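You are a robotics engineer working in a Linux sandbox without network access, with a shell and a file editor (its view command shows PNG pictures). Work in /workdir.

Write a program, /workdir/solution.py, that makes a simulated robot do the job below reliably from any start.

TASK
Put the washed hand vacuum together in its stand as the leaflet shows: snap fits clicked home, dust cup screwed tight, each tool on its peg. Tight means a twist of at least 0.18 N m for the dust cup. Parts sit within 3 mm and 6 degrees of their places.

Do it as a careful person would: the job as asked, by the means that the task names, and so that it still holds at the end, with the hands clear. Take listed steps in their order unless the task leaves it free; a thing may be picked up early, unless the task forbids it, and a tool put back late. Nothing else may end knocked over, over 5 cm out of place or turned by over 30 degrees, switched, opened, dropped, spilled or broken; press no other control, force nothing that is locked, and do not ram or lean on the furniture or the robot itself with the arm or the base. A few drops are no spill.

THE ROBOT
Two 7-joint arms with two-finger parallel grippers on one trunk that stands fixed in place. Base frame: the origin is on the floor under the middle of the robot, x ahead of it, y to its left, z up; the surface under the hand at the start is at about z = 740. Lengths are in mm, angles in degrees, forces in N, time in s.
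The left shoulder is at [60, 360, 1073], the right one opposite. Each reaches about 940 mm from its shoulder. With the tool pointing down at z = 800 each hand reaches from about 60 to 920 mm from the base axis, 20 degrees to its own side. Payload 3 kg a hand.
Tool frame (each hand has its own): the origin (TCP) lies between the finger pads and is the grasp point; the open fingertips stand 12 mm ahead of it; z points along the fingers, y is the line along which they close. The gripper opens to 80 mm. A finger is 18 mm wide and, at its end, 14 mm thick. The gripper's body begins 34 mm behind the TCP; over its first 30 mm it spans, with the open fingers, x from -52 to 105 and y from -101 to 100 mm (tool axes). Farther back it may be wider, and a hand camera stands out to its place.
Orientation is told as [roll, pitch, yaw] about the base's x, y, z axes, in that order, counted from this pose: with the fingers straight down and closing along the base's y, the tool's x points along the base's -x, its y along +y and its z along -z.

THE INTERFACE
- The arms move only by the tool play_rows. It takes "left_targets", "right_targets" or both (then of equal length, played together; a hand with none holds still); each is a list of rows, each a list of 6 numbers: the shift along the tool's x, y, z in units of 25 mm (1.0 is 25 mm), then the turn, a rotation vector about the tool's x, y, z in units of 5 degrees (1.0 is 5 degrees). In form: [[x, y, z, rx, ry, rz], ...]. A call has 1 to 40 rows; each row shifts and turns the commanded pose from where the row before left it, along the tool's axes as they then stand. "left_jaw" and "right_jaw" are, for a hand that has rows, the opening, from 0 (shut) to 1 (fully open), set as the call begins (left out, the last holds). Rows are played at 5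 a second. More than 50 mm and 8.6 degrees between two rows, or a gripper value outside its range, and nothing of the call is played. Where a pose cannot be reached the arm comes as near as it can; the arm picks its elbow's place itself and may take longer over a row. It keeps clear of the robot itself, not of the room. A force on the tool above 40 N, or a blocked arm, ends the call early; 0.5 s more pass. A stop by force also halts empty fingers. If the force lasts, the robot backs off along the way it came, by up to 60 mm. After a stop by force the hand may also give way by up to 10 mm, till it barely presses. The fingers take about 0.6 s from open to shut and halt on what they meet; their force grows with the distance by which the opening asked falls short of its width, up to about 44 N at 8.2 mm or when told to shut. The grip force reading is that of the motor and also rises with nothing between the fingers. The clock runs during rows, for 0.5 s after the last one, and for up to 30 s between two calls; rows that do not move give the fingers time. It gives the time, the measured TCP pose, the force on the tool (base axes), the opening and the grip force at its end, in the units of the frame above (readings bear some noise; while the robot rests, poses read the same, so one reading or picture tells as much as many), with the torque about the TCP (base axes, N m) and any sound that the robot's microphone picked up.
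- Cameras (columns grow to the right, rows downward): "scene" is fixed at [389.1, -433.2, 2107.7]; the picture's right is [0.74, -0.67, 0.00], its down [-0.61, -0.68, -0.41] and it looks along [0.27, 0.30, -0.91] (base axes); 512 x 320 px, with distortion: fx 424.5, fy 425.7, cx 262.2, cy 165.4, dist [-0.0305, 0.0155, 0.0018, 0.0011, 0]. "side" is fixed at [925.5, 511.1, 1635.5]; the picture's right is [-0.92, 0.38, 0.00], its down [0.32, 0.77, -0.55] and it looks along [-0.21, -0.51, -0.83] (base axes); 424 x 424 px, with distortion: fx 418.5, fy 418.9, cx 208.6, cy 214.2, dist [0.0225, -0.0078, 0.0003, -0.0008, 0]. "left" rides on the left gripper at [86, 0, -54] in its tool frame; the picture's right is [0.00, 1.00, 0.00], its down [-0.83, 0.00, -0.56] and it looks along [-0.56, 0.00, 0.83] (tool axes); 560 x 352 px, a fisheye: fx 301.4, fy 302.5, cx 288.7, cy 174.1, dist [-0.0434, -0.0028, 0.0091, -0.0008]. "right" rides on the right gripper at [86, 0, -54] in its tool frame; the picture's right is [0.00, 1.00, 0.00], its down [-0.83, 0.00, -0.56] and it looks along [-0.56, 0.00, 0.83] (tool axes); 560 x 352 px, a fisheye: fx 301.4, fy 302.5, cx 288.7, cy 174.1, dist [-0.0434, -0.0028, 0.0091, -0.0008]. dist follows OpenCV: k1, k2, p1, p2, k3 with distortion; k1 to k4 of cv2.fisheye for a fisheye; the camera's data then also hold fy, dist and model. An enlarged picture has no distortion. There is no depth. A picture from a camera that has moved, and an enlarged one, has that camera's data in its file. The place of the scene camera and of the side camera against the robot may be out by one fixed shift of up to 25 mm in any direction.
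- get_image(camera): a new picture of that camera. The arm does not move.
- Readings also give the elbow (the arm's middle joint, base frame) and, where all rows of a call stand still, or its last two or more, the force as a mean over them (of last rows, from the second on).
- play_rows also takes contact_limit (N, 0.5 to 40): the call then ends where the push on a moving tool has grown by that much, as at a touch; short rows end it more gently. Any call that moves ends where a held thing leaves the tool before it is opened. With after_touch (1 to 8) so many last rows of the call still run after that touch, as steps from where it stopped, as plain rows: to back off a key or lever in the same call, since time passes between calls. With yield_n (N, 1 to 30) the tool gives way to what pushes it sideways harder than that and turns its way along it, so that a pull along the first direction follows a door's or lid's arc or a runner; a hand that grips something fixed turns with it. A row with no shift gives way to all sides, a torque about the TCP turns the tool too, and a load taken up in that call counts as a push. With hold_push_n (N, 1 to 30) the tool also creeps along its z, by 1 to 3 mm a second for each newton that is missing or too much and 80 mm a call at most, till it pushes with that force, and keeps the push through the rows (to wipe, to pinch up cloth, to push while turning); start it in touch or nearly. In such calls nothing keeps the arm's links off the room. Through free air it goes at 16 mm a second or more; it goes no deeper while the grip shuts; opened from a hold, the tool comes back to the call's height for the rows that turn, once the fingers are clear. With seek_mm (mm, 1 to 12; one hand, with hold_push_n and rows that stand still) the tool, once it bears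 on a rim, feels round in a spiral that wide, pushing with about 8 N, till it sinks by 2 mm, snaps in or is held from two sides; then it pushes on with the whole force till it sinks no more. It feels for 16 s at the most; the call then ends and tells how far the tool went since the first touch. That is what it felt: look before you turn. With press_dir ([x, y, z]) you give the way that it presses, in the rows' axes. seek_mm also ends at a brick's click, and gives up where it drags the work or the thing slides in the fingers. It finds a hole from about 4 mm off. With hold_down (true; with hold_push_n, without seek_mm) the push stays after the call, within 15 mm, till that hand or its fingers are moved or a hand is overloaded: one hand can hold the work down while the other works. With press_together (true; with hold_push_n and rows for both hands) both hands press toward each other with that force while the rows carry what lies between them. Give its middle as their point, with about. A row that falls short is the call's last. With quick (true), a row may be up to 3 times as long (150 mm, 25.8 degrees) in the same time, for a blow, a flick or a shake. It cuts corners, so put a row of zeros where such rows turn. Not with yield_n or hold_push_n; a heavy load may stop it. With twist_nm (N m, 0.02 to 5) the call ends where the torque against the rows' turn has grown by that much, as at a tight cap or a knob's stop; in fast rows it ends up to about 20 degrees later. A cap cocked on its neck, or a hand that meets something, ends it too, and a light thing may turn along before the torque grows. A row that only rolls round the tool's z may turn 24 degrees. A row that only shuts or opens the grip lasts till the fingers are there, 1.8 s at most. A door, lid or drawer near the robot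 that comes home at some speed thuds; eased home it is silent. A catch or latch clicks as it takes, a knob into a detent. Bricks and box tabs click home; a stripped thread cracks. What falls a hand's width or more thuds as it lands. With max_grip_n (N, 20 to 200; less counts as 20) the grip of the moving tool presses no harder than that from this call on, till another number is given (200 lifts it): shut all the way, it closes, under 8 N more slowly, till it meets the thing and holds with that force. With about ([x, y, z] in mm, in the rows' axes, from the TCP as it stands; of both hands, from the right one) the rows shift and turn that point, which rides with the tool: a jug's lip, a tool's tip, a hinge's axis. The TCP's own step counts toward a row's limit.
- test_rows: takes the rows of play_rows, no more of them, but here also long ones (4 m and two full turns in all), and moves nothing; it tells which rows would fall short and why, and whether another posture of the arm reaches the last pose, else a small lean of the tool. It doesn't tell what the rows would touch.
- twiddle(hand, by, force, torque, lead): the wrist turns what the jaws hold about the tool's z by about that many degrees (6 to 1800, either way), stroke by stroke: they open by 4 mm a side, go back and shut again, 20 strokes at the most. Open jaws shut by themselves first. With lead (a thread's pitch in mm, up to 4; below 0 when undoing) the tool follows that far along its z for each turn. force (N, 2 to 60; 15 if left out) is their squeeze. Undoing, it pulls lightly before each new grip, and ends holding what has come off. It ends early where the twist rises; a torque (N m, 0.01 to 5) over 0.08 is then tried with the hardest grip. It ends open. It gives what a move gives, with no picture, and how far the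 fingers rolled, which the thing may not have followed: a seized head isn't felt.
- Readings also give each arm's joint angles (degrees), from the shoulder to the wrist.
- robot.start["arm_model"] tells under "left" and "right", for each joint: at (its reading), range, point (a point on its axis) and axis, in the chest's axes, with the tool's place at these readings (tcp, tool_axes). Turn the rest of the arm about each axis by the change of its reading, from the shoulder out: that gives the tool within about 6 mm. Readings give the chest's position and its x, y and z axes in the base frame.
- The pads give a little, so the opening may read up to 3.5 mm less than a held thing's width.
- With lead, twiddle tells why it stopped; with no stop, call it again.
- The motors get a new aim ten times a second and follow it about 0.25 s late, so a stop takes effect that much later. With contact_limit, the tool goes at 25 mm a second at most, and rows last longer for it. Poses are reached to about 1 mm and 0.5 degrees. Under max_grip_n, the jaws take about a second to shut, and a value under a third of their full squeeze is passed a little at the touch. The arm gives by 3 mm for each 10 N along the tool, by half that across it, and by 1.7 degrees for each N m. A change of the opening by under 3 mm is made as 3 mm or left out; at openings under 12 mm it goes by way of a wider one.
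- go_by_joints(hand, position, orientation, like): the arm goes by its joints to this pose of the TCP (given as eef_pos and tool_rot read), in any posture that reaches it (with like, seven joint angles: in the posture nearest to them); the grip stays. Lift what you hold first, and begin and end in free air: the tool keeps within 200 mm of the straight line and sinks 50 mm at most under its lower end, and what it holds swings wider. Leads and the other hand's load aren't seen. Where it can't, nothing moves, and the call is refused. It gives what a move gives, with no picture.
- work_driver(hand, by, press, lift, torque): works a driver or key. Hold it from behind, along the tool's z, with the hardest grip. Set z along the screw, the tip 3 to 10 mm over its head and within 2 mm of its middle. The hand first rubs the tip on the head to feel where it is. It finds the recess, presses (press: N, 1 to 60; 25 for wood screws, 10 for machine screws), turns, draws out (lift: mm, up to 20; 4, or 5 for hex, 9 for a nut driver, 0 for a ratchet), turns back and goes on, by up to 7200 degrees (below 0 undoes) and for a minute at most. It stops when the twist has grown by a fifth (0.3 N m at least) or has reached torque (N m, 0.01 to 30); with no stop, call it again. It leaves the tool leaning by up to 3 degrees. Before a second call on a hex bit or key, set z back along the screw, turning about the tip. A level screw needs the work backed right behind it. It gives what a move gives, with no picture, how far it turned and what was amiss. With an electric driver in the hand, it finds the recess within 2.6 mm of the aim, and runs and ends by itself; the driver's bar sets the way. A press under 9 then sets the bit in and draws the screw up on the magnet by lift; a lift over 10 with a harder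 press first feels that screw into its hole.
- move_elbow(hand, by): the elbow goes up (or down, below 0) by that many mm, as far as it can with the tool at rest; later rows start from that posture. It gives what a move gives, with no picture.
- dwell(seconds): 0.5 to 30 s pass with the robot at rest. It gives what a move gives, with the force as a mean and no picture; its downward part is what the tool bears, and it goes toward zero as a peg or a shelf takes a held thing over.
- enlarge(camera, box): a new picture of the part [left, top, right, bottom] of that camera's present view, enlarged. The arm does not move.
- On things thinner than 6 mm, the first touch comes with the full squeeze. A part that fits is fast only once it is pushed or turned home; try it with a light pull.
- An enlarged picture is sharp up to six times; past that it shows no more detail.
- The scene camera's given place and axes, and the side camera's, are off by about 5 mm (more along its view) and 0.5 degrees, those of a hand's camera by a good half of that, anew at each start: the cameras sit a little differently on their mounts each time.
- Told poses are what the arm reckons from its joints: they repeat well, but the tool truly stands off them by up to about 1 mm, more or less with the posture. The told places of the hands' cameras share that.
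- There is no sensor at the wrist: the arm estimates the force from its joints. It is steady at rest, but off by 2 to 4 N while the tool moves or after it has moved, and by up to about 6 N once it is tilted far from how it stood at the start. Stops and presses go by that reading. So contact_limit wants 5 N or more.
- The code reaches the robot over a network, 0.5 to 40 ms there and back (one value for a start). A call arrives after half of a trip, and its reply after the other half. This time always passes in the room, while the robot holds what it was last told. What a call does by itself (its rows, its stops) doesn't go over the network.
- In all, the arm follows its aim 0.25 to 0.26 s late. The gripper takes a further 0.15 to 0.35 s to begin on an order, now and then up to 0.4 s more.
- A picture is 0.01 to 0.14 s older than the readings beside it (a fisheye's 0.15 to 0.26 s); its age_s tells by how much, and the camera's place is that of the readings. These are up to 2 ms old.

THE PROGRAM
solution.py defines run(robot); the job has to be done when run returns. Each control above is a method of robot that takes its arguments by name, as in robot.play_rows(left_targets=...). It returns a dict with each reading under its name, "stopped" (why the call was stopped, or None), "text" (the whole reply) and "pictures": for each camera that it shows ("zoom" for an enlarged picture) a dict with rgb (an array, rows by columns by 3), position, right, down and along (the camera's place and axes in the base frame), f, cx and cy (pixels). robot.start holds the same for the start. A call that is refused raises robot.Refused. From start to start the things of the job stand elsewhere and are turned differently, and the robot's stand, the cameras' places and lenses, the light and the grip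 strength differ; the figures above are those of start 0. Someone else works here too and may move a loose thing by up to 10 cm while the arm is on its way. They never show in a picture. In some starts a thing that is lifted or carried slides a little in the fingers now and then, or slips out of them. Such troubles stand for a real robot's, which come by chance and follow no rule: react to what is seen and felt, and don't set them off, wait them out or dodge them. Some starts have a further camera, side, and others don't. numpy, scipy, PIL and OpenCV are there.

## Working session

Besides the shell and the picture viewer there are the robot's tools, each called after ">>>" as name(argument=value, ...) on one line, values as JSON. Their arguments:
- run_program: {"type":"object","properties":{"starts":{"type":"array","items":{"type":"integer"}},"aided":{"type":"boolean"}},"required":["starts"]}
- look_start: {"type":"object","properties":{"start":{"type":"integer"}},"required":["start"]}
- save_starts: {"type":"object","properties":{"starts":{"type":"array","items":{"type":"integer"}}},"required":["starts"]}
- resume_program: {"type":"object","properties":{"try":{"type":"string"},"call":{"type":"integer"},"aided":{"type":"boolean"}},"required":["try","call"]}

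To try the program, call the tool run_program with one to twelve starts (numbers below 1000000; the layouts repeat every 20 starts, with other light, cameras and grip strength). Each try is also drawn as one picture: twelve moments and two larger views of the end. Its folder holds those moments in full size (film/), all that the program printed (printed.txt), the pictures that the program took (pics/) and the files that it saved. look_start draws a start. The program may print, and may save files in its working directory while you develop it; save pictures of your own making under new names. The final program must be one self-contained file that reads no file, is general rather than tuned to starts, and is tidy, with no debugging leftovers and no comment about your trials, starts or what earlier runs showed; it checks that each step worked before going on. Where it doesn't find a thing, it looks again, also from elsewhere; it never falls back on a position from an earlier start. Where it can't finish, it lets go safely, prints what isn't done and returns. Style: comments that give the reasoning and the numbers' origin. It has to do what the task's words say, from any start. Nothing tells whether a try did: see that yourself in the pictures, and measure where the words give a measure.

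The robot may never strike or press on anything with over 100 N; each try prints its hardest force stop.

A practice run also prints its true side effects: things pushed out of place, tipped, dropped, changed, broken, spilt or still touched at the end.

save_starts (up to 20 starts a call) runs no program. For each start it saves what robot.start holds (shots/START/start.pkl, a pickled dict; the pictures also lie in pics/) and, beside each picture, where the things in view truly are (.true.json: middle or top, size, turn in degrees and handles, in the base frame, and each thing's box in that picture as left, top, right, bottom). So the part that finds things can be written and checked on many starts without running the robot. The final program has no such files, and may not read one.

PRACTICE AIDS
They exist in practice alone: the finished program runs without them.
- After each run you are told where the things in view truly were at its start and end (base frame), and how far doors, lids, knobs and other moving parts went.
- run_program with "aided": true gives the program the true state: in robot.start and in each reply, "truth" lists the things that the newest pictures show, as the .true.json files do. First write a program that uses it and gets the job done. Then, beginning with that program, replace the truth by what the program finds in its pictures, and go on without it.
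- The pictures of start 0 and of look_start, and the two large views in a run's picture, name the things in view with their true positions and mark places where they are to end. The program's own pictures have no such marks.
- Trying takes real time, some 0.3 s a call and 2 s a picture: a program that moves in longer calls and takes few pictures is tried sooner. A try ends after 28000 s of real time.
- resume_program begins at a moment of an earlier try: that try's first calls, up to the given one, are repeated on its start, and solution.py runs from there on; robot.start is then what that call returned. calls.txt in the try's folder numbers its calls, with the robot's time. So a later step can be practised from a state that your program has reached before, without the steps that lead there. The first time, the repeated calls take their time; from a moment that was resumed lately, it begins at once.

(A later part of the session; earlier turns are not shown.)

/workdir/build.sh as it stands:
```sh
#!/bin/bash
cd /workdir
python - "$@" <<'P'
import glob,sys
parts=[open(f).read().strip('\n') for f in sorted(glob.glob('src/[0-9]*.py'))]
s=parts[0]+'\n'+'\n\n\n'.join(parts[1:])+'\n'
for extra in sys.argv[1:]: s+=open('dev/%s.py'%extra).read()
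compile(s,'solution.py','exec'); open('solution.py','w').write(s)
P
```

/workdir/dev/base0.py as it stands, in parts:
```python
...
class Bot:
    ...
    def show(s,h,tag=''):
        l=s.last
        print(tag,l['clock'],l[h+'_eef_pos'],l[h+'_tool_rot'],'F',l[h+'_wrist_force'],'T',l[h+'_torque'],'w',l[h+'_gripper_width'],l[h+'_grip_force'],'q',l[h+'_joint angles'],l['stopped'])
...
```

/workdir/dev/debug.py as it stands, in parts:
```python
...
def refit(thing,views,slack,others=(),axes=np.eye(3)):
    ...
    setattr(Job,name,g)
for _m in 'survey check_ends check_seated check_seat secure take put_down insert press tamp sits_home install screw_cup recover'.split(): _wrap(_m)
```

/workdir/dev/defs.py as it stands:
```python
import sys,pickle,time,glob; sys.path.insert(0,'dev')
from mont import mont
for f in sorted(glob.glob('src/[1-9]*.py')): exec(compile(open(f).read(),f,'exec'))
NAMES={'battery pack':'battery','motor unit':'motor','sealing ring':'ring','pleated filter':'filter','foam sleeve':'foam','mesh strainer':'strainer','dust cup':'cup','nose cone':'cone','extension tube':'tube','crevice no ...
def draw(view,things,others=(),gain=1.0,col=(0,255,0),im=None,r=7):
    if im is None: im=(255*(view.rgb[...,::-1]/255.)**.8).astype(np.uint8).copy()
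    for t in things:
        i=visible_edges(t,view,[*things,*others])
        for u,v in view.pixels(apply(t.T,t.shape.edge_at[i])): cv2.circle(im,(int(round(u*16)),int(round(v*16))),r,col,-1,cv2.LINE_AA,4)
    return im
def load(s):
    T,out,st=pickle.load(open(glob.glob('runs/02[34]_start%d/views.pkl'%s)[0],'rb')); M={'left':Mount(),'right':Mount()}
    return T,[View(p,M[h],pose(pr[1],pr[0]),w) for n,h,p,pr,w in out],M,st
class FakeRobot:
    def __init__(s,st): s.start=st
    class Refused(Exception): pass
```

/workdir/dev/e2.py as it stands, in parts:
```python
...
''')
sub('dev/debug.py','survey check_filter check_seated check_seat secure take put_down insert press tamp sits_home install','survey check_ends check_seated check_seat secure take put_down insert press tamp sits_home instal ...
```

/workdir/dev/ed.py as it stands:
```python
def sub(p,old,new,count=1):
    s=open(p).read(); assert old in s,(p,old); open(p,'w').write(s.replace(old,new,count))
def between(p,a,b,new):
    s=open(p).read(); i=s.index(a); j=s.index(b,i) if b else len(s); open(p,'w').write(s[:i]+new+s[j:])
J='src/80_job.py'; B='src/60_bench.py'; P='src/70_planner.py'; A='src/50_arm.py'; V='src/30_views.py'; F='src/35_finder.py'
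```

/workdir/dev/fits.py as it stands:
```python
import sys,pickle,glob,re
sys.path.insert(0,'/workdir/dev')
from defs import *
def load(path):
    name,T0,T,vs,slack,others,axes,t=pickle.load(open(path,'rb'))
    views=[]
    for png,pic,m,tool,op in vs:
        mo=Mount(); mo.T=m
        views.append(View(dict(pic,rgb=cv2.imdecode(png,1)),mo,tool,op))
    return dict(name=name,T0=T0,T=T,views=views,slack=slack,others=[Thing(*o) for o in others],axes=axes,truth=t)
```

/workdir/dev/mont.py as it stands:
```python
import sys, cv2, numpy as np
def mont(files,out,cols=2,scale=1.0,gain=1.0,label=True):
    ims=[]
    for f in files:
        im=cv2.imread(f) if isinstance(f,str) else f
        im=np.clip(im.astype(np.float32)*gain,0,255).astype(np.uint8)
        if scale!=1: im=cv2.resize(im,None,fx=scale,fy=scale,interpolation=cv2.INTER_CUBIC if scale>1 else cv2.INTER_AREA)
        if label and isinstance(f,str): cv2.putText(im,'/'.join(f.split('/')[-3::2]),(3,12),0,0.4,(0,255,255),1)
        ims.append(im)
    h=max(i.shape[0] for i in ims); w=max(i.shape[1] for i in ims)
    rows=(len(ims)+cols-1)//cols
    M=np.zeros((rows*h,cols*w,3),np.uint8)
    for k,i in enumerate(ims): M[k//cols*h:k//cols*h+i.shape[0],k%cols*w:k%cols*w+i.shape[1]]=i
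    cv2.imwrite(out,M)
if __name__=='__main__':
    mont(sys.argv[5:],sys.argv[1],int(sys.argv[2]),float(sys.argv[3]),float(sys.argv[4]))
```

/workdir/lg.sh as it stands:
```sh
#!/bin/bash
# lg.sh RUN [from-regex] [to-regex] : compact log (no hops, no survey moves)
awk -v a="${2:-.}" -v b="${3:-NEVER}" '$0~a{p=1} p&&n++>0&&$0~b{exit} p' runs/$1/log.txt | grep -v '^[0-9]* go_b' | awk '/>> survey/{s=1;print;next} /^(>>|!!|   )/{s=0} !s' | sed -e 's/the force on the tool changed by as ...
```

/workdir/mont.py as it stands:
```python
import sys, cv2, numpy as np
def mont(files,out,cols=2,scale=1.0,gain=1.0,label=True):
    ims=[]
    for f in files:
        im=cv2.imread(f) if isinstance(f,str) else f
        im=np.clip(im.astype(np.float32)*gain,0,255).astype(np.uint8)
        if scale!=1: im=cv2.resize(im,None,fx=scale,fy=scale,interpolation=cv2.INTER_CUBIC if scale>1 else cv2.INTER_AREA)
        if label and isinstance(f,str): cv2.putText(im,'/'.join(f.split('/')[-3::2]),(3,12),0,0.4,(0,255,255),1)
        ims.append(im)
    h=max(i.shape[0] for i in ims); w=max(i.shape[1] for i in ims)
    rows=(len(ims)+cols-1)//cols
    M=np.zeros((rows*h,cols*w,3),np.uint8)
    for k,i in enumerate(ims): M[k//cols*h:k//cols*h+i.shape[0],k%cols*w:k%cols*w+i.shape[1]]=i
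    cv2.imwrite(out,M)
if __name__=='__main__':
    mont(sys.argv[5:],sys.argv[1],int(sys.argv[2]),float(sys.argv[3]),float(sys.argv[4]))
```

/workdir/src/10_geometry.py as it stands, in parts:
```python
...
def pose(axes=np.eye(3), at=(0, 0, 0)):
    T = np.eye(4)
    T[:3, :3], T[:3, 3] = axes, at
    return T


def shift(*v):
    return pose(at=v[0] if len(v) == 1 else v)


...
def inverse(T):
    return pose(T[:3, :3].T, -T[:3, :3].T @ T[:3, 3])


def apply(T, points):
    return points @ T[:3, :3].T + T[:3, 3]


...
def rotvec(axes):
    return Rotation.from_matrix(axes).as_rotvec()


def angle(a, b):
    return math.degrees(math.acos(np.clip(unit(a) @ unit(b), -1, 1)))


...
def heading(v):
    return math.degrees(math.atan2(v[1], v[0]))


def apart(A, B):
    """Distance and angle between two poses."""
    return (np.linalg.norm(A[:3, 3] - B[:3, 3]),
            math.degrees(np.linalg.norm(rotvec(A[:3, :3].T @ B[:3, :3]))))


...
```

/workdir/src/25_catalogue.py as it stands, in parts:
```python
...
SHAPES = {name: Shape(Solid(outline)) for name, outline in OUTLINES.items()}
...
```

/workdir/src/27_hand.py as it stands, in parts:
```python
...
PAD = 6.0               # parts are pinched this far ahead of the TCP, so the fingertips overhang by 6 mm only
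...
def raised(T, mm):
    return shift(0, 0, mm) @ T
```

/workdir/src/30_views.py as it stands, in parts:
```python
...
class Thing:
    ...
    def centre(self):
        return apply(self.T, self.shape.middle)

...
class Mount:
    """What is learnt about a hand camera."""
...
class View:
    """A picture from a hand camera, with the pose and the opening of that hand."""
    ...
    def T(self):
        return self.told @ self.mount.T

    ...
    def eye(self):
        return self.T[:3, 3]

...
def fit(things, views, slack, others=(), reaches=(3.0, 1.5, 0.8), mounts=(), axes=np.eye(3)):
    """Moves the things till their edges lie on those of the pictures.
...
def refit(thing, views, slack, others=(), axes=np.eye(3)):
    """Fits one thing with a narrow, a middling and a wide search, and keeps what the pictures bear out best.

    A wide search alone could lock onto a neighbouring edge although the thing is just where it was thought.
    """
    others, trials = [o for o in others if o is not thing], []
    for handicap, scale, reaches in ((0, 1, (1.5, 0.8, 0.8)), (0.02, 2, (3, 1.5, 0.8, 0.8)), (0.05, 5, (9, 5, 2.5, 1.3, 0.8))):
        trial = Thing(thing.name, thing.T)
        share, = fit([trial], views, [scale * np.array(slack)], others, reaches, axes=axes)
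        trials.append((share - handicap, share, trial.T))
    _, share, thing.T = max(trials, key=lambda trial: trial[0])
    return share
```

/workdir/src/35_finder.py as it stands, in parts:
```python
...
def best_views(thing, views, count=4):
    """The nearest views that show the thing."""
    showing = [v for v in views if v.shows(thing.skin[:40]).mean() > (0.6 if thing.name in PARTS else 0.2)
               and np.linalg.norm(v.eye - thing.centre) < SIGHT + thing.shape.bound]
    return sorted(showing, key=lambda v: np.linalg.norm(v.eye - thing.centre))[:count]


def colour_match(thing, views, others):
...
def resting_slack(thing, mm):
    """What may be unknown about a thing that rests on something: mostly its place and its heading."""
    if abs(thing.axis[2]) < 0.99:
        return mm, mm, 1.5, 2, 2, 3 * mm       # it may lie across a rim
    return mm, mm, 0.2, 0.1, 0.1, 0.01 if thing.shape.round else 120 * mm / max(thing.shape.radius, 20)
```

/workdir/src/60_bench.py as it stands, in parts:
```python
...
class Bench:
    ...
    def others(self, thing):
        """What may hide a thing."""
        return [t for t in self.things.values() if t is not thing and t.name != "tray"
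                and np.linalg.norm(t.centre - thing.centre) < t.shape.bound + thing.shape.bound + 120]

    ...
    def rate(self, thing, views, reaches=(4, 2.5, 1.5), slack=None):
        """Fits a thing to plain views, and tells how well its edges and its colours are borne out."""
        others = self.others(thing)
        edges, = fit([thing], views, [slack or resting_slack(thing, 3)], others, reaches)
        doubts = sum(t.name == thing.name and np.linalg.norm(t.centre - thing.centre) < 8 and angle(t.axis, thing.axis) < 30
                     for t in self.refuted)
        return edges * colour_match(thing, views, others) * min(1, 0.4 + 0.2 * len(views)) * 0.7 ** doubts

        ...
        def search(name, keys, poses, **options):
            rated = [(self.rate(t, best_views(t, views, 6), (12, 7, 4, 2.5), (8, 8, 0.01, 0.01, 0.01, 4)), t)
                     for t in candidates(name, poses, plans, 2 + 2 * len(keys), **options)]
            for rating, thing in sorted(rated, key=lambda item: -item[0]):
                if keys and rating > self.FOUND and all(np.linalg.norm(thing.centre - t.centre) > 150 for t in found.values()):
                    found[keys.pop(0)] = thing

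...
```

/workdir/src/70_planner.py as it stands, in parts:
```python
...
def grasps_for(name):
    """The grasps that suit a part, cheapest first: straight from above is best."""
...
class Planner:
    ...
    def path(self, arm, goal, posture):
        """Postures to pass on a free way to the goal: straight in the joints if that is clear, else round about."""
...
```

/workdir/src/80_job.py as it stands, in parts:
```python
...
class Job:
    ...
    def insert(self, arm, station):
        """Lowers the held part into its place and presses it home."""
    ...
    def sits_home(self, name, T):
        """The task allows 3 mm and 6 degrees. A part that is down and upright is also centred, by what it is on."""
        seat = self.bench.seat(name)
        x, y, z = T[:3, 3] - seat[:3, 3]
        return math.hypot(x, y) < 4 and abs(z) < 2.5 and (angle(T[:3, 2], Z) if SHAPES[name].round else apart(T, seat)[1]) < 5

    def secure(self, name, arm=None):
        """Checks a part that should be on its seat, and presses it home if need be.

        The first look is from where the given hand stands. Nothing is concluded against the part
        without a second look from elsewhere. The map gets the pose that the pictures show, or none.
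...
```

View /workdir/v/a.png

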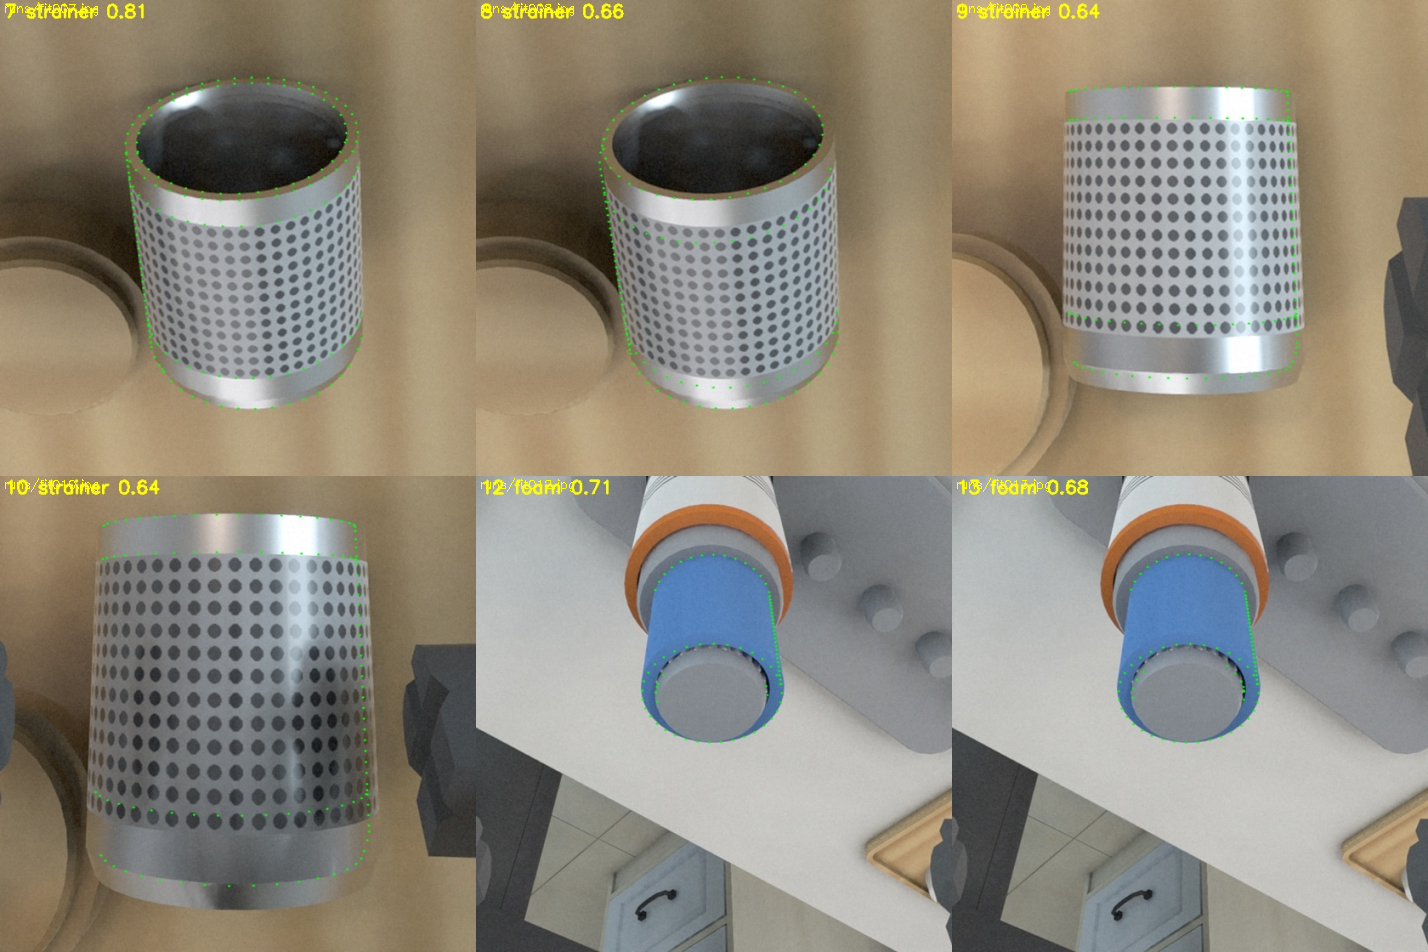

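```bash
cd /workdir && export OMP_NUM_THREADS=1 OPENBLAS_NUM_THREADS=1; cat > dev/e4.py <<'E'
import sys; sys.path.insert(0,'dev')
from ed import *
between(V,'    others, trials = [o for o in others if o is not thing], []',None,'''    others, trials = [o for o in others if o is not thing], []
    for scale, reaches in ((1, (1.5, 0.8, 0.8)), (2, (3, 1.5, 0.8, 0.8)), (5, (9, 5, 2.5, 1.3, 0.8))):
        trial = Thing(thing.name, thing.T)
        share, = fit([trial], views, [scale * np.array(slack)], others, reaches, axes=axes)
        move = np.r_[(trial.centre - thing.centre) @ axes, np.degrees(rotvec(trial.T[:3, :3] @ thing.T[:3, :3].T)) @ axes]
        trials.append((share - 0.006 * np.linalg.norm(move / np.maximum(slack, 0.2)), share, trial.T))
    _, share, thing.T = max(trials, key=lambda trial: trial[0])
    return share
''')
sub(V,'''    A wide search alone could lock onto a neighbouring edge although the thing is just where it was thought.
''','''    A wide search could lock onto a neighbouring edge although the thing is just where it was thought.
    So the farther a result lies beyond the slack, the more edges it has to show.
''')
sub(F,'return mm, mm, 1.5, 2, 2, 3 * mm       # it may lie across a rim','return mm, mm, mm ** 2 / 6 + 0.1, 2, 2, 3 * mm       # it may lie across a rim')
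sub(J,'''        """The task allows 3 mm and 6 degrees. A part that is down and upright is also centred, by what it is on."""
        seat = self.bench.seat(name)
        x, y, z = T[:3, 3] - seat[:3, 3]
        return math.hypot(x, y) < 4 and abs(z) < 2.5 and (angle(T[:3, 2], Z) if SHAPES[name].round else apart(T, seat)[1]) < 5
''','''        """The task allows 3 mm and 6 degrees.

        A part that is right down is held centred and upright by what it is on, closer than a picture
        could tell. So it is the height that counts, and for a flat nozzle the heading.
        """
        off = inverse(self.bench.seat(name)) @ T
        return (math.hypot(*off[:2, 3]) < 4 and angle(off[:3, 2], Z) < 8 and abs(off[2, 3]) < 2.5
                and (SHAPES[name].round or abs(heading(off[:3, 0])) < 5))
''')
sub('dev/debug.py',' tamp sits_home install',' tamp install')
E
python dev/e4.py; cat > dev/rf.py <<'E'
import sys; sys.path.insert(0,'dev')
from fits import *
for run,n in [('032_start2',k) for k in (9,10,11,17,18,19,12,13)]:
    d=load(f'runs/{run}/fit{n:03d}.pkl'); t=Thing(d['name'],d['T0'])
    if n<12: t.T=raised(t.T,765.6-t.centre[2])
    s=refit(t,d['views'],resting_slack(t,1) if d['name']=='strainer' else d['slack'],d['others'],d['axes']); print(n,d['name'],round(s,2),(t.centre-d['truth']['centre']).round(1),round(angle(t.axis,Z),1))
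E
python dev/rf.py; ./build.sh debug
```

```text
9 strainer 0.78 [1.1 0.5 1.5] 90.1
10 strainer 0.69 [1.1 0.  1.1] 89.1
11 strainer 0.72 [1.2 0.2 1.2] 89.8
17 strainer 0.7 [-0.8 -0.9  0.5] 90.4
18 strainer 0.75 [ 0.  -0.8  1.7] 90.4
19 strainer 0.6 [ 0.9 -0.6  0.6] 110.9
12 foam 0.71 [-1.2 -1.  -0.4] 4.8
13 foam 0.68 [-1.  -0.9 -0.1] 5.0
```

>>> run_program(starts=[0,3,4,5,6,7], aided=true)

```text
start 0: the program ran to its end; ended at 1875 s after 1106 calls; force stops 0; side effects: none; picture: runs/033_start0/film.png
truly, at the start (base frame, mm): battery pack middle [825.0, 358.0, 780.0], turned 67.0 degrees; sealing ring middle [761.0, 222.0, 760.0], turned -84.0 degrees; foam sleeve middle [666.0, 312.0, 764.0], turned -84.0 degrees; mesh strainer middle [664.0, 200.0, 768.0], turned -160.0 degrees; extension tube middle [819.0, -249.0, 796.0], turned -167.0 degrees; crevice nozzle middle [785.0, -319.0, 788.0], turned -13.0 degrees; dusting brush middle [717.0, -256.0, 772.0], turned 91.0 degrees; mattress nozzle middle [891.0, -448.0, 769.0], turned -29.0 degrees; motor unit middle [728.0, 305.0, 770.0], turned 150.0 degrees; pleated filter middle [830.0, 263.0, 758.0], turned -5.0 degrees; dust cup middle [846.0, -307.0, 771.0], turned 98.0 degrees; nose cone middle [652.0, -302.0, 765.0], turned -91.0 degrees; nozzle tray middle [753.0, -330.0, 745.0], turned -90.0 degrees; vacuum parts tray middle [756.0, 271.0, 751.0], turned -84.0 degrees; vacuum stand middle [778.0, -30.0, 763.0], turned -90.0 degrees
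truly, at the end (base frame, mm): battery pack middle [778.0, 64.0, 794.0], turned -21.0 degrees; sealing ring middle [778.0, 64.0, 876.0], turned -159.0 degrees; foam sleeve middle [777.0, 64.0, 906.0], turned -171.0 degrees; mesh strainer middle [777.0, 63.0, 911.0], turned 126.0 degrees; extension tube middle [654.0, -160.0, 790.0], turned -168.0 degrees; crevice nozzle middle [655.0, -99.0, 782.0], turned 30.0 degrees; dusting brush middle [717.0, -256.0, 772.0], turned 91.0 degrees; mattress nozzle middle [891.0, -448.0, 769.0], turned -29.0 degrees; motor unit middle [778.0, 64.0, 859.0], turned -16.0 degrees; pleated filter middle [778.0, 64.0, 908.0], turned 42.0 degrees; dust cup middle [778.0, 64.0, 914.0], turned 165.0 degrees; nose cone middle [679.0, -289.0, 765.0], turned -91.0 degrees
the motor isn't where it was
the fingers closed to 17 mm on the cone
the fingers closed to 16 mm on the cone
the fingers closed to 17 mm on the cone
the fingers closed to 17 mm on the cone
the fingers closed to 17 mm on the cone
the fingers closed to 17 mm on the cone
the fingers closed to 17 mm on the cone
the fingers closed to 17 mm on the cone
the fingers closed to 17 mm on the cone
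Not done: the cone isn't in its place; the mattress isn't in its place; the brush isn't in its place; the crevice isn't in its place; the tube isn't in its place

start 3: the program ran to its end; ended at 1674 s after 991 calls; force stops 0; side effects: none; picture: runs/033_start3/film.png
truly, at the start (base frame, mm): battery pack middle [839.0, 331.0, 780.0], turned -95.0 degrees; sealing ring middle [746.0, 239.0, 760.0], turned -95.0 degrees; foam sleeve middle [656.0, 354.0, 764.0], turned 43.0 degrees; mesh strainer middle [652.0, 284.0, 768.0], turned 47.0 degrees; extension tube middle [778.0, -355.0, 796.0], turned -86.0 degrees; crevice nozzle middle [686.0, -297.0, 788.0], turned -77.0 degrees; dusting brush middle [690.0, -428.0, 772.0], turned -114.0 degrees; mattress nozzle middle [797.0, -285.0, 775.0], turned -79.0 degrees; motor unit middle [736.0, 356.0, 770.0], turned -178.0 degrees; pleated filter middle [801.0, 222.0, 758.0], turned 27.0 degrees; dust cup middle [875.0, -298.0, 782.0], turned -91.0 degrees; nose cone middle [873.0, -398.0, 765.0], turned -91.0 degrees; vacuum parts tray middle [750.0, 288.0, 751.0], turned -95.0 degrees; nozzle tray middle [789.0, -346.0, 745.0], turned -91.0 degrees; vacuum stand middle [778.0, -30.0, 763.0], turned -90.0 degrees
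truly, at the end (base frame, mm): battery pack middle [778.0, 65.0, 794.0], turned -127.0 degrees; sealing ring middle [778.0, 65.0, 876.0], turned -113.0 degrees; foam sleeve middle [778.0, 65.0, 906.0], turned -17.0 degrees; mesh strainer middle [778.0, 65.0, 911.0], turned 30.0 degrees; extension tube middle [778.0, -355.0, 796.0], turned -86.0 degrees; crevice nozzle middle [686.0, -297.0, 788.0], turned -77.0 degrees; dusting brush middle [690.0, -428.0, 772.0], turned -114.0 degrees; mattress nozzle middle [797.0, -286.0, 775.0], turned -79.0 degrees; motor unit middle [778.0, 65.0, 859.0], turned 127.0 degrees; pleated filter middle [778.0, 65.0, 908.0], turned 86.0 degrees; dust cup middle [778.0, 65.0, 914.0], turned -72.0 degrees; nose cone middle [874.0, -396.0, 765.0], turned -91.0 degrees
the motor isn't where it was
the fingers closed to 17 mm on the cone
no hand can get at the cone
no hand can get at the cone
no hand can get at the cone
no hand can get at the cone
no hand can get at the cone
no hand can get at the cone
the fingers closed to 17 mm on the cone
no hand can get at the cone
Not done: the cone isn't in its place; the mattress isn't in its place; the brush isn't in its place; the crevice isn't in its place; the tube isn't in its place

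start 4: the program ran to its end; ended at 1990 s after 1193 calls; force stops 0; side effects: none; picture: runs/033_start4/film.png
truly, at the start (base frame, mm): battery pack middle [832.0, 272.0, 780.0], turned -114.0 degrees; sealing ring middle [729.0, 236.0, 760.0], turned -100.0 degrees; foam sleeve middle [680.0, 367.0, 764.0], turned 97.0 degrees; mesh strainer middle [671.0, 274.0, 768.0], turned -75.0 degrees; extension tube middle [631.0, -256.0, 796.0], turned 122.0 degrees; crevice nozzle middle [685.0, -295.0, 788.0], turned -176.0 degrees; dusting brush middle [755.0, -278.0, 772.0], turned -86.0 degrees; mattress nozzle middle [764.0, -332.0, 775.0], turned 78.0 degrees; motor unit middle [746.0, 334.0, 787.0], turned -100.0 degrees; pleated filter middle [815.0, 348.0, 758.0], turned -9.0 degrees; dust cup middle [815.0, -284.0, 771.0], turned -132.0 degrees; nose cone middle [833.0, -396.0, 765.0], turned -89.0 degrees; vacuum stand middle [778.0, -30.0, 763.0], turned -90.0 degrees; vacuum parts tray middle [737.0, 285.0, 751.0], turned -100.0 degrees; nozzle tray middle [747.0, -347.0, 745.0], turned -89.0 degrees; vacuum leaflet middle [1046.0, -115.0, 873.0], turned -75.0 degrees
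truly, at the end (base frame, mm): battery pack middle [777.0, 65.0, 794.0], turned -174.0 degrees; sealing ring middle [777.0, 65.0, 876.0], turned -146.0 degrees; foam sleeve middle [777.0, 65.0, 906.0], turned 44.0 degrees; mesh strainer middle [777.0, 64.0, 911.0], turned -120.0 degrees; extension tube middle [631.0, -256.0, 796.0], turned 122.0 degrees; crevice nozzle middle [685.0, -295.0, 788.0], turned -176.0 degrees; dusting brush middle [755.0, -278.0, 772.0], turned -86.0 degrees; mattress nozzle middle [764.0, -332.0, 775.0], turned 78.0 degrees; motor unit middle [777.0, 65.0, 859.0], turned -161.0 degrees; pleated filter middle [777.0, 65.0, 908.0], turned 65.0 degrees; dust cup middle [777.0, 65.0, 914.0], turned -75.0 degrees; nose cone middle [848.0, -388.0, 765.0], turned -89.0 degrees
the left arm falls short of its goal
the fingers closed to 17 mm on the cone
the fingers closed to 17 mm on the cone
the fingers closed to 17 mm on the cone
the fingers closed to 17 mm on the cone
the fingers closed to 17 mm on the cone
the fingers closed to 17 mm on the cone
the fingers closed to 17 mm on the cone
the fingers closed to 17 mm on the cone
the fingers closed to 17 mm on the cone
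Not done: the cone isn't in its place; the mattress isn't in its place; the brush isn't in its place; the crevice isn't in its place; the tube isn't in its place

start 5: the program ran to its end; ended at 1002 s after 566 calls; force stops 0; side effects: none; picture: runs/033_start5/film.png
truly, at the start (base frame, mm): battery pack middle [812.0, 320.0, 780.0], turned -122.0 degrees; sealing ring middle [717.0, 221.0, 760.0], turned -89.0 degrees; foam sleeve middle [653.0, 335.0, 764.0], turned -4.0 degrees; mesh strainer middle [609.0, 207.0, 768.0], turned -56.0 degrees; extension tube middle [694.0, -436.0, 796.0], turned 168.0 degrees; crevice nozzle middle [601.0, -368.0, 788.0], turned -43.0 degrees; dusting brush middle [619.0, -428.0, 772.0], turned -176.0 degrees; mattress nozzle middle [720.0, -377.0, 775.0], turned 64.0 degrees; motor unit middle [716.0, 321.0, 787.0], turned -89.0 degrees; pleated filter middle [830.0, 200.0, 758.0], turned 62.0 degrees; dust cup middle [801.0, -328.0, 782.0], turned -89.0 degrees; nose cone middle [821.0, -441.0, 765.0], turned 17.0 degrees; vacuum parts tray middle [717.0, 271.0, 751.0], turned -89.0 degrees; nozzle tray middle [717.0, -379.0, 745.0], turned -89.0 degrees; vacuum stand middle [728.0, -80.0, 763.0], turned -90.0 degrees
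truly, at the end (base frame, mm): battery pack middle [728.0, 15.0, 794.0], turned -150.0 degrees; sealing ring middle [727.0, 15.0, 876.0], turned -117.0 degrees; foam sleeve middle [727.0, 15.0, 906.0], turned -59.0 degrees; mesh strainer middle [727.0, 15.0, 911.0], turned -84.0 degrees; extension tube middle [728.0, -54.0, 810.0], turned -87.0 degrees; crevice nozzle middle [728.0, -100.0, 802.0], turned 90.0 degrees; dusting brush middle [728.0, -145.0, 786.0], turned -70.0 degrees; mattress nozzle middle [728.0, -190.0, 789.0], turned 90.0 degrees; motor unit middle [728.0, 15.0, 859.0], turned -128.0 degrees; pleated filter middle [728.0, 15.0, 908.0], turned 69.0 degrees; dust cup middle [728.0, 15.0, 914.0], turned -77.0 degrees; nose cone middle [728.0, 15.0, 960.0], turned 33.0 degrees; nozzle tray middle [717.0, -379.0, 745.0], turned -89.0 degrees
the cone isn't where it was
The vacuum is put together.

start 6: the program ran to its end; ended at 913 s after 496 calls; force stops 0; side effects: none; picture: runs/033_start6/film.png
truly, at the start (base frame, mm): battery pack middle [754.0, 281.0, 780.0], turned -85.0 degrees; sealing ring middle [678.0, 173.0, 760.0], turned -85.0 degrees; foam sleeve middle [780.0, 228.0, 764.0], turned 94.0 degrees; mesh strainer middle [579.0, 200.0, 768.0], turned 0.0 degrees; extension tube middle [669.0, -325.0, 796.0], turned -95.0 degrees; crevice nozzle middle [548.0, -304.0, 788.0], turned -15.0 degrees; dusting brush middle [586.0, -467.0, 772.0], turned 102.0 degrees; mattress nozzle middle [607.0, -383.0, 775.0], turned 151.0 degrees; motor unit middle [688.0, 256.0, 771.0], turned 5.0 degrees; pleated filter middle [658.0, 308.0, 758.0], turned -100.0 degrees; dust cup middle [727.0, -350.0, 770.0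], turned -106.0 degrees; nose cone middle [682.0, -461.0, 765.0], turned -136.0 degrees; vacuum stand middle [678.0, -80.0, 763.0], turned -90.0 degrees; vacuum parts tray middle [674.0, 223.0, 751.0], turned -85.0 degrees; nozzle tray middle [633.0, -396.0, 745.0], turned -92.0 degrees; vacuum leaflet middle [954.0, -67.0, 873.0], turned -94.0 degrees
truly, at the end (base frame, mm): battery pack middle [677.0, 15.0, 794.0], turned -115.0 degrees; sealing ring middle [677.0, 15.0, 876.0], turned -117.0 degrees; foam sleeve middle [677.0, 15.0, 906.0], turned 60.0 degrees; mesh strainer middle [677.0, 16.0, 911.0], turned -30.0 degrees; extension tube middle [678.0, -55.0, 810.0], turned -140.0 degrees; crevice nozzle middle [678.0, -100.0, 802.0], turned 90.0 degrees; dusting brush middle [678.0, -145.0, 786.0], turned 177.0 degrees; mattress nozzle middle [678.0, -190.0, 789.0], turned 90.0 degrees; motor unit middle [677.0, 15.0, 859.0], turned 139.0 degrees; pleated filter middle [677.0, 15.0, 908.0], turned 79.0 degrees; dust cup middle [677.0, 15.0, 914.0], turned -105.0 degrees; nose cone middle [677.0, 15.0, 960.0], turned -91.0 degrees; nozzle tray middle [633.0, -396.0, 745.0], turned -92.0 degrees
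The vacuum is put together.

start 7: the program ran to its end; ended at 1050 s after 578 calls; force stops 0; side effects: none; picture: runs/033_start7/film.png
truly, at the start (base frame, mm): battery pack middle [740.0, 366.0, 780.0], turned -91.0 degrees; sealing ring middle [654.0, 267.0, 760.0], turned -91.0 degrees; foam sleeve middle [543.0, 387.0, 764.0], turned 73.0 degrees; mesh strainer middle [583.0, 284.0, 768.0], turned -116.0 degrees; extension tube middle [609.0, -341.0, 796.0], turned 91.0 degrees; crevice nozzle middle [648.0, -277.0, 788.0], turned -119.0 degrees; dusting brush middle [547.0, -357.0, 772.0], turned 85.0 degrees; mattress nozzle middle [641.0, -200.0, 775.0], turned 81.0 degrees; motor unit middle [623.0, 367.0, 770.0], turned -40.0 degrees; pleated filter middle [719.0, 247.0, 758.0], turned 50.0 degrees; dust cup middle [727.0, -257.0, 770.0], turned -127.0 degrees; nose cone middle [692.0, -361.0, 765.0], turned 84.0 degrees; vacuum parts tray middle [655.0, 317.0, 751.0], turned -91.0 degrees; nozzle tray middle [650.0, -288.0, 745.0], turned -92.0 degrees; vacuum stand middle [678.0, 20.0, 763.0], turned -90.0 degrees
truly, at the end (base frame, mm): battery pack middle [678.0, 116.0, 794.0], turned -122.0 degrees; sealing ring middle [678.0, 116.0, 876.0], turned -108.0 degrees; foam sleeve middle [677.0, 115.0, 906.0], turned 44.0 degrees; mesh strainer middle [678.0, 115.0, 911.0], turned -132.0 degrees; extension tube middle [678.0, 45.0, 810.0], turned -179.0 degrees; crevice nozzle middle [678.0, 0.0, 802.0], turned -90.0 degrees; dusting brush middle [678.0, -45.0, 786.0], turned 175.0 degrees; mattress nozzle middle [678.0, -90.0, 789.0], turned 90.0 degrees; motor unit middle [678.0, 116.0, 859.0], turned -112.0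 degrees; pleated filter middle [678.0, 116.0, 908.0], turned 131.0 degrees; dust cup middle [678.0, 116.0, 914.0], turned -132.0 degrees; nose cone middle [678.0, 116.0, 960.0], turned 9.0 degrees; vacuum parts tray middle [655.0, 317.0, 751.0], turned -91.0 degrees; nozzle tray middle [650.0, -288.0, 745.0], turned -92.0 degrees
the motor isn't where it was
The vacuum is put together.
```

```bash
cd /workdir; for s in 0 3 4 5 6 7; do grep ">> take cone" runs/033_start$s/log.txt | head -3 | cut -c1-130; done; ./lg.sh 033_start4 "take cone" "recover" | head -30; export OMP_NUM_THREADS=1; python - <<'E'
import sys; sys.path.insert(0,'dev')
from defs import *
for g in grasps_for('cone'): print(round(g.cost,2), apply(g.T,PAD*Z).round(1), g.T[:3,2].round(2), round(g.width,1))
E
```

```text
>> take cone cost 0.6 rise 130 48 grasp [-2.05, 0.0, 41.14, 0.34, 0.0, -0.94] cpu 106
>> take cone cost 0.6 rise 130 48 grasp [-2.05, 0.0, 41.14, 0.34, 0.0, -0.94] cpu 122
>> take cone cost 0.5 rise 130 48 grasp [-2.05, 0.0, 41.14, 0.34, 0.0, -0.94] cpu 138
>> take cone cost 0.5 rise 130 48 grasp [-2.05, 0.0, 41.14, 0.34, 0.0, -0.94] cpu 103
>> take cone cost 0.5 rise 130 48 grasp [-2.05, 0.0, 41.14, 0.34, 0.0, -0.94] cpu 240
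>> take cone cost 0.5 rise 130 48 grasp [-2.05, 0.0, 41.14, 0.34, 0.0, -0.94] cpu 94
>> take cone cost 0.5 rise 130 48 grasp [-2.05, 0.0, 41.14, 0.34, 0.0, -0.94] cpu 117
>> take cone cost 0.5 rise 130 48 grasp [-2.05, 0.0, 41.14, 0.34, 0.0, -0.94] cpu 137
>> take cone cost 4.4 rise 130 48 grasp [-5.91, 0.0, 36.54, 0.98, 0.0, -0.17] cpu 64
>> take cone cost 0.3 rise 130 48 grasp [0.0, 0.0, 41.5, 0.0, 0.0, -1.0] cpu 80
>> take cone cost 0.2 rise 130 48 grasp [0.0, 0.0, 41.5, 0.0, 0.0, -1.0] cpu 73
>> take cone cost 0.7 rise 130 48 grasp [0.0, 0.0, 41.5, 0.0, 0.0, -1.0] cpu 94
>> take cone cost 0.5 rise 130 48 grasp [-2.05,0.0,41.14,0.34,0.0,-0.94] cpu 94
472 play r n4 [772.4,67.1,997.7] [3.5,85.4,164.5] F [0.3,-3.2,2.6] Tz -0.03 w 33.3 0.0 
477 play r n3 [831.9,-395.6,917.4] [0.0,-19.9,-14.7] F [2.3,-1.3,2.1] Tz -0.03 w 33.3 0.0 
   fit 100 cone 0.77 at [833.3,-395.2,765.2] tilt 0.1 moved [-0.7,0.9,0.1] 0.0 deg T[833.0,-396.0,765.0] 0 err [0.3,0.8,0.2]
479 play r n8 [831.2,-394.7,819.2] [0.0,-19.9,-14.7] F [1.5,0.9,2.9] Tz -0.12 w 33.3 0.1 
   fit 101 cone 0.71 at [833.1,-395.5,765.5] tilt 0.0 moved [-0.3,-0.3,0.3] 0.0 deg T[833.0,-396.0,765.0] 0 err [0.1,0.5,0.5]
   fit 102 cone 0.71 at [833.1,-395.3,765.5] tilt 0.0 moved [0.0,0.2,0.0] 0.0 deg T[833.0,-396.0,765.0] 0 err [0.1,0.7,0.5]
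481 play r n10 [830.7,-394.5,788.0] [0.0,-19.9,-14.7] F [1.1,-0.8,3.9] Tz -0.08 w 33.3 0.1 
482 play r n4 [830.8,-394.7,789.0] [0.1,-20.0,-15.2] F [0.6,-0.6,4.7] Tz -0.17 w 16.9 26.2 
!! TROUBLE in take the fingers closed to 17 mm on the cone
!! TROUBLE in install the fingers closed to 17 mm on the cone
0.0 [0.  0.  8.5] [ 0.  0. -1.] 49.2
0.05 [0.  0.  8.5] [ 0.17  0.   -0.98] 49.2
0.05 [0.  0.  8.5] [-0.17  0.   -0.98] 49.2
0.15 [0.  0.  8.5] [ 0.34  0.   -0.94] 49.2
0.15 [0.  0.  8.5] [-0.34  0.   -0.94] 49.2
0.2 [ 0.   0.  35.5] [ 0.  0. -1.] 18.2
0.25 [ 0.   0.  35.5] [ 0.17  0.   -0.98] 21.8
0.25 [ 0.   0.  35.5] [-0.17  0.   -0.98] 21.8
0.27 [0.  0.  8.5] [ 0.5   0.   -0.87] 49.2
0.27 [0.  0.  8.5] [-0.5   0.   -0.87] 49.2
0.35 [ 0.   0.  35.5] [ 0.34  0.   -0.94] 22.8
0.35 [ 0.   0.  35.5] [-0.34  0.   -0.94] 22.8
0.42 [0.  0.  8.5] [ 0.64  0.   -0.77] 49.2
0.42 [0.  0.  8.5] [-0.64  0.   -0.77] 49.2
0.47 [ 0.   0.  35.5] [ 0.5   0.   -0.87] 24.5
0.47 [ 0.   0.  35.5] [-0.5   0.   -0.87] 24.5
0.59 [0.  0.  8.5] [ 0.77  0.   -0.64] 49.2
0.59 [0.  0.  8.5] [-0.77  0.   -0.64] 49.2
0.62 [ 0.   0.  35.5] [ 0.64  0.   -0.77] 26.3
0.62 [ 0.   0.  35.5] [-0.64  0.   -0.77] 26.3
0.77 [0.  0.  8.5] [ 0.87  0.   -0.5 ] 49.2
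0.77 [0.  0.  8.5] [-0.87  0.   -0.5 ] 49.2
0.79 [ 0.   0.  35.5] [ 0.77  0.   -0.64] 26.5
0.79 [ 0.   0.  35.5] [-0.77  0.   -0.64] 26.5
0.97 [ 0.   0.  35.5] [ 0.87  0.   -0.5 ] 28.3
0.97 [ 0.   0.  35.5] [-0.87  0.   -0.5 ] 28.3
0.97 [0.  0.  8.5] [ 0.94  0.   -0.34] 49.2
0.97 [0.  0.  8.5] [-0.94  0.   -0.34] 49.2
1.17 [ 0.   0.  35.5] [ 0.94  0.   -0.34] 26.5
1.17 [ 0.   0.  35.5] [-0.94  0.   -0.34] 26.5
1.19 [0.  0.  8.5] [ 0.98  0.   -0.17] 49.2
1.19 [0.  0.  8.5] [-0.98  0.   -0.17] 49.2
1.39 [ 0.   0.  35.5] [ 0.98  0.   -0.17] 26.3
1.39 [ 0.   0.  35.5] [-0.98  0.   -0.17] 26.3
1.41 [0.  0.  8.5] [ 1.  0. -0.] 49.2
1.41 [0.  0.  8.5] [-1.  0. -0.] 49.2
1.61 [ 0.   0.  35.5] [ 1.  0. -0.] 24.7
1.61 [ 0.   0.  35.5] [-1.  0. -0.] 24.7
```

```bash
cd /workdir && grep -n -B8 "falls short" runs/033_start4/log.txt | cut -c1-190 | head -14
```

```text
257-210 play l n4 [774.2, 68.5, 971.9] [-0.3, 2.6, -30.0] F [1.1, 0.9, 0.2] Tz -0.1 w 28.9 2.1 
258-211 play l n9 [774.0, 68.3, 962.3] [-0.3, 2.6, -30.0] F [1.8, 1.1, 1.2] Tz -0.17 w 29.2 2.9 
259-   fit 51 foam share 0.68 at [777.9, 66.1, 942.3] tilt 9.0 moved [-0.9, 0.7, 2.8] 8.9 deg | truth [774.0, 68.0, 945.0] 6 err [3.9, -1.9, -2.7]
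260-213 play l n6 [774.4, 68.3, 970.7] [-0.3, 2.6, -30.0] F [2.1, -0.3, -1.6] Tz -0.25 w 29.6 4.9 
261-214 play l n5 [774.1, 67.7, 970.6] [-0.1, 7.1, -30.0] F [0.0, -0.8, 0.2] Tz -0.12 w 29.5 4.0 
262-215 play l n4 [774.0, 68.0, 971.0] [-0.1, 7.2, -30.0] F [0.8, -0.7, -0.2] Tz -0.02 w 29.5 4.0 
263-216 play l n4 [772.5, 67.9, 971.2] [0.0, 7.6, -30.0] F [-0.2, 0.7, -2.1] Tz -0.08 w 29.5 3.7 
264-217 play l n4 [772.4, 67.9, 970.8] [0.0, 7.7, -30.0] F [0.2, 0.5, -3.0] Tz -0.13 w 29.5 4.5 
265:!! TROUBLE in insert the left arm falls short of its goal
266:!! TROUBLE in install the left arm falls short of its goal
```

```bash
cd /workdir && sed -n 240,268p runs/033_start4/log.txt | sed -e 's/ | truth / T/' -e 's/share //' -e 's/, /,/g' | cut -c1-170; echo; grep -n "map cone\|map cup\|TROUBLE in install\|map leaflet" runs/033_start3/log.txt | cut -c1-120 | head -30
```

```text
196 play l n10 [680.9,368.3,782.4] [-0.1,0.0,-0.1] F [2.8,0.1,0.2] Tz 0.0 w 42.6 0.0 
197 play l n4 [680.6,368.0,782.7] [0.2,-0.2,-0.1] F [1.3,0.7,0.6] Tz -0.05 w 30.8 0.9 
198 play l n4 [680.6,368.0,782.7] [0.2,-0.2,-0.1] F [1.1,0.9,0.6] Tz -0.06 w 35.8 0.0 
199 play l n4 [680.6,368.0,782.8] [0.1,-0.2,-0.1] F [1.3,1.0,1.0] Tz -0.06 w 28.9 1.2 
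200 play l n10 [680.4,368.0,796.8] [0.2,-0.2,-0.1] F [3.6,0.8,-0.4] Tz -0.28 w 28.9 1.5 
201 play l n9 [680.7,367.8,912.3] [0.1,-0.2,-0.1] F [2.0,-1.4,-0.7] Tz -0.19 w 28.9 2.1 
   fit 46 foam 0.57 at [684.5,367.5,891.7] tilt 1.5 moved [3.7,-0.3,-2.6] 1.4 deg T[680.0,368.0,894.0] 0 err [4.5,-0.5,-2.3]
>> insert left cpu 55
203 go_b l n0 [764.2,214.2,954.7] [0.6,-0.1,-16.6] F [2.6,-0.3,0.8] Tz -0.02 w 28.9 1.4 
204 go_b l n0 [775.9,66.8,998.1] [0.7,1.4,-29.9] F [2.5,0.4,0.0] Tz -0.23 w 28.9 1.5 
205 play l n3 [775.8,67.0,998.0] [0.7,1.4,-29.8] F [2.6,0.3,0.1] Tz -0.23 w 28.9 2.0 
   fit 47 foam 0.64 at [779.3,64.8,976.3] tilt 0.4 moved [0.7,-0.5,-1.0] 0.5 deg T[775.0,67.0,979.0] 2 err [4.3,-2.2,-2.7]
   fit 48 filter 0.60 at [779.0,65.3,907.5] tilt 0.1 moved [0.5,0.0,0.1] 0.0 deg T[778.0,65.0,908.0] 0 err [1.0,0.3,-0.5]
207 play l n4 [775.7,67.0,998.9] [0.2,1.6,-30.4] F [1.6,-0.2,1.0] Tz -0.09 w 28.9 1.9 
208 play l n5 [775.6,67.5,973.0] [0.2,1.6,-30.4] F [-0.1,-0.5,0.0] Tz -0.11 w 28.9 2.1 
   fit 49 foam 0.70 at [780.9,64.6,950.3] tilt 1.2 moved [2.0,-0.6,-1.0] 1.1 deg T[775.0,68.0,954.0] 2 err [5.9,-3.4,-3.7]
   fit 50 filter 0.45 at [779.0,65.2,907.5] tilt 0.1 moved [0.0,-0.1,0.0] 0.0 deg T[778.0,65.0,908.0] 0 err [1.0,0.2,-0.5]
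210 play l n4 [774.2,68.5,971.9] [-0.3,2.6,-30.0] F [1.1,0.9,0.2] Tz -0.1 w 28.9 2.1 
211 play l n9 [774.0,68.3,962.3] [-0.3,2.6,-30.0] F [1.8,1.1,1.2] Tz -0.17 w 29.2 2.9 
   fit 51 foam 0.68 at [777.9,66.1,942.3] tilt 9.0 moved [-0.9,0.7,2.8] 8.9 deg T[774.0,68.0,945.0] 6 err [3.9,-1.9,-2.7]
213 play l n6 [774.4,68.3,970.7] [-0.3,2.6,-30.0] F [2.1,-0.3,-1.6] Tz -0.25 w 29.6 4.9 
214 play l n5 [774.1,67.7,970.6] [-0.1,7.1,-30.0] F [0.0,-0.8,0.2] Tz -0.12 w 29.5 4.0 
215 play l n4 [774.0,68.0,971.0] [-0.1,7.2,-30.0] F [0.8,-0.7,-0.2] Tz -0.02 w 29.5 4.0 
216 play l n4 [772.5,67.9,971.2] [0.0,7.6,-30.0] F [-0.2,0.7,-2.1] Tz -0.08 w 29.5 3.7 
217 play l n4 [772.4,67.9,970.8] [0.0,7.7,-30.0] F [0.2,0.5,-3.0] Tz -0.13 w 29.5 4.5 
!! TROUBLE in insert the left arm falls short of its goal
!! TROUBLE in install the left arm falls short of its goal
>> recover cpu 56
218 play r n4 [419.9,-420.0,1060.0] [0.0,0.2,-0.1] F [0.0,-2.3,0.8] Tz -0.06 w 80.0 0.1 

51:   map leaflet [1023.9, -36.9, 869.3] 60
61:   map cone [873.0, -397.8, 765.0] 0 [0.0, 0.2, -0.0]
63:   map cup [875.5, -297.6, 782.0] 0 [0.5, 0.4, -0.0]
108:!! TROUBLE in install the motor isn't where it was
169:   map leaflet [1021.7, -37.4, 869.3] 60
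178:   map cone [873.0, -397.7, 765.1] 0 [-0.0, 0.3, 0.1]
182:   map cup [875.7, -297.5, 782.0] 0 [0.7, 0.5, -0.0]
524:!! TROUBLE in install the fingers closed to 17 mm on the cone
589:   map leaflet [1021.1, -37.1, 869.3] 60
601:   map cup [778.0, 64.3, 914.0] 0 [-0.0, -0.7, 0.0]
602:   map cone [950.2, -183.1, 759.1] 130 [77.2, 213.9, -5.9]
604:!! TROUBLE in install no hand can get at the cone
669:   map leaflet [1030.1, -38.8, 869.3] 60
681:   map cup [777.7, 64.6, 914.0] 0 [-0.3, -0.4, 0.0]
682:   map cone [950.7, -183.2, 759.1] 130 [77.7, 213.8, -5.9]
684:!! TROUBLE in install no hand can get at the cone
749:   map leaflet [1029.4, -37.8, 869.3] 60
761:   map cup [777.6, 65.6, 914.0] 0 [-0.4, 0.6, 0.0]
762:   map cone [951.2, -181.2, 759.2] 130 [78.2, 215.8, -5.8]
764:!! TROUBLE in install no hand can get at the cone
829:   map leaflet [1021.1, -36.9, 869.3] 60
841:   map cup [778.4, 65.1, 914.0] 0 [0.4, 0.1, 0.0]
842:   map cone [950.9, -182.2, 759.1] 130 [77.9, 214.8, -5.9]
844:!! TROUBLE in install no hand can get at the cone
921:   map leaflet [1029.8, -38.6, 869.3] 60
933:   map cup [778.6, 64.7, 914.0] 0 [0.6, -0.3, 0.0]
934:   map cone [951.5, -181.3, 759.1] 130 [78.5, 215.7, -5.9]
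936:!! TROUBLE in install no hand can get at the cone
1000:   map leaflet [1021.9, -37.1, 869.3] 60
1012:   map cup [778.4, 64.7, 914.0] 0 [0.4, -0.3, 0.0]
```

```bash
cd /workdir && export OMP_NUM_THREADS=1 OPENBLAS_NUM_THREADS=1; cat > dev/rv.py <<'E'
import sys,json; sys.path.insert(0,'/workdir/dev')
from fits import *
def rounds(run):
    """plain views of a run, grouped into survey rounds"""
    fs=sorted((f for f in glob.glob(f'runs/{run}/pics/*.png') if re.search(r'_(left|right)\.png',f)),key=lambda f:int(f.split('/')[-1].split('_')[0]))
    st={s:json.load(open(f'runs/{run}/pics/000_{s}.json')) if glob.glob(f'runs/{run}/pics/000_{s}.json') else None for s in('left','right')}
    fs=[f for f in fs if '/000_' not in f]; out=[]; last='right'
    for f in fs:
        side='left' if '_left' in f else 'right'
        if side=='left' and last=='right': out.append([])
        out[-1].append(f); last=side
    return out
CAM=pose(np.array([[0,1,0],[-.83,0,-.56],[-.56,0,.83]]).T,(86,0,-54))
def views_of(files,mounts):
    vs=[]
    for f in files:
        p=json.load(open(f[:-4]+'.json')); p['rgb']=cv2.imread(f)[...,::-1].copy()
        v=View(p,mounts['_right' in f],np.eye(4),80); v.tool=v.told@inverse(CAM); vs.append(v)
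    return vs
def state(run,n):
    n,things,seated,ms,t=pickle.load(open(f'runs/{run}/state{n:04d}.pkl','rb'))
    B=Bench(); B.things={k:Thing(*v) for k,v in things.items()}; B.seated=list(seated); B.screwed=t[1]
    M=[Mount(),Mount()]
    for m,T in zip(M,ms): m.T=T
    return B,M
E
ls runs/033_start3/state*|tr '\n' ' '; cat > dev/r1.py <<'E'
from rv import *
run='033_start3'; R=rounds(run); print([len(r) for r in R])
n=int(sorted(glob.glob(f'runs/{run}/state*'))[-5][-8:-4]); B,M=state(run,n); V=views_of(R[2],M)
false=B.things.pop('cone'); true=Thing('cone',shift(874,-396,746))
for t in (false,true):
    vs=best_views(t,V); print(t.centre.round(),len(vs),B.rate(t,vs),colour_match(t,vs,B.others(t)),t.centre.round())
ims=[draw(v,[false,B.things['leaflet']],r=5) for v in best_views(false,V)[:2]]+[draw(v,[true]) for v in best_views(true,V)[:2]]
mont(ims,'v/a.png',2,1.3)
mont([f'runs/033_start4/fit0{k}.jpg' for k in (46,49,51)],'v/b.png',3,.8)
E
python dev/r1.py
```

```text
runs/033_start3/state0058.pkl runs/033_start3/state0084.pkl runs/033_start3/state0152.pkl runs/033_start3/state0183.pkl runs/033_start3/state0213.pkl runs/033_start3/state0248.pkl runs/033_start3/state0281.pkl runs/033_start3/state0308.pkl runs/033_start3/state0342.pkl runs/033_start3/state0419.pkl runs/033_start3/state0495.pkl runs/033_start3/state0560.pkl runs/033_start3/state0625.pkl runs/033_start3/state0690.pkl runs/033_start3/state0763.pkl runs/033_start3/state0827.pkl runs/033_start3/state0904.pkl runs/033_start3/state0984.pkl [12, 12, 12, 12, 12, 12, 12, 12, 12, 12]
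[ 951. -182.  759.] 2 0.3361099013854832 0.9342477913969052 [ 950. -182.  758.]
[ 874. -396.  765.] 2 0.27800049524074194 0.6840089376124999 [ 874. -397.  765.]
```

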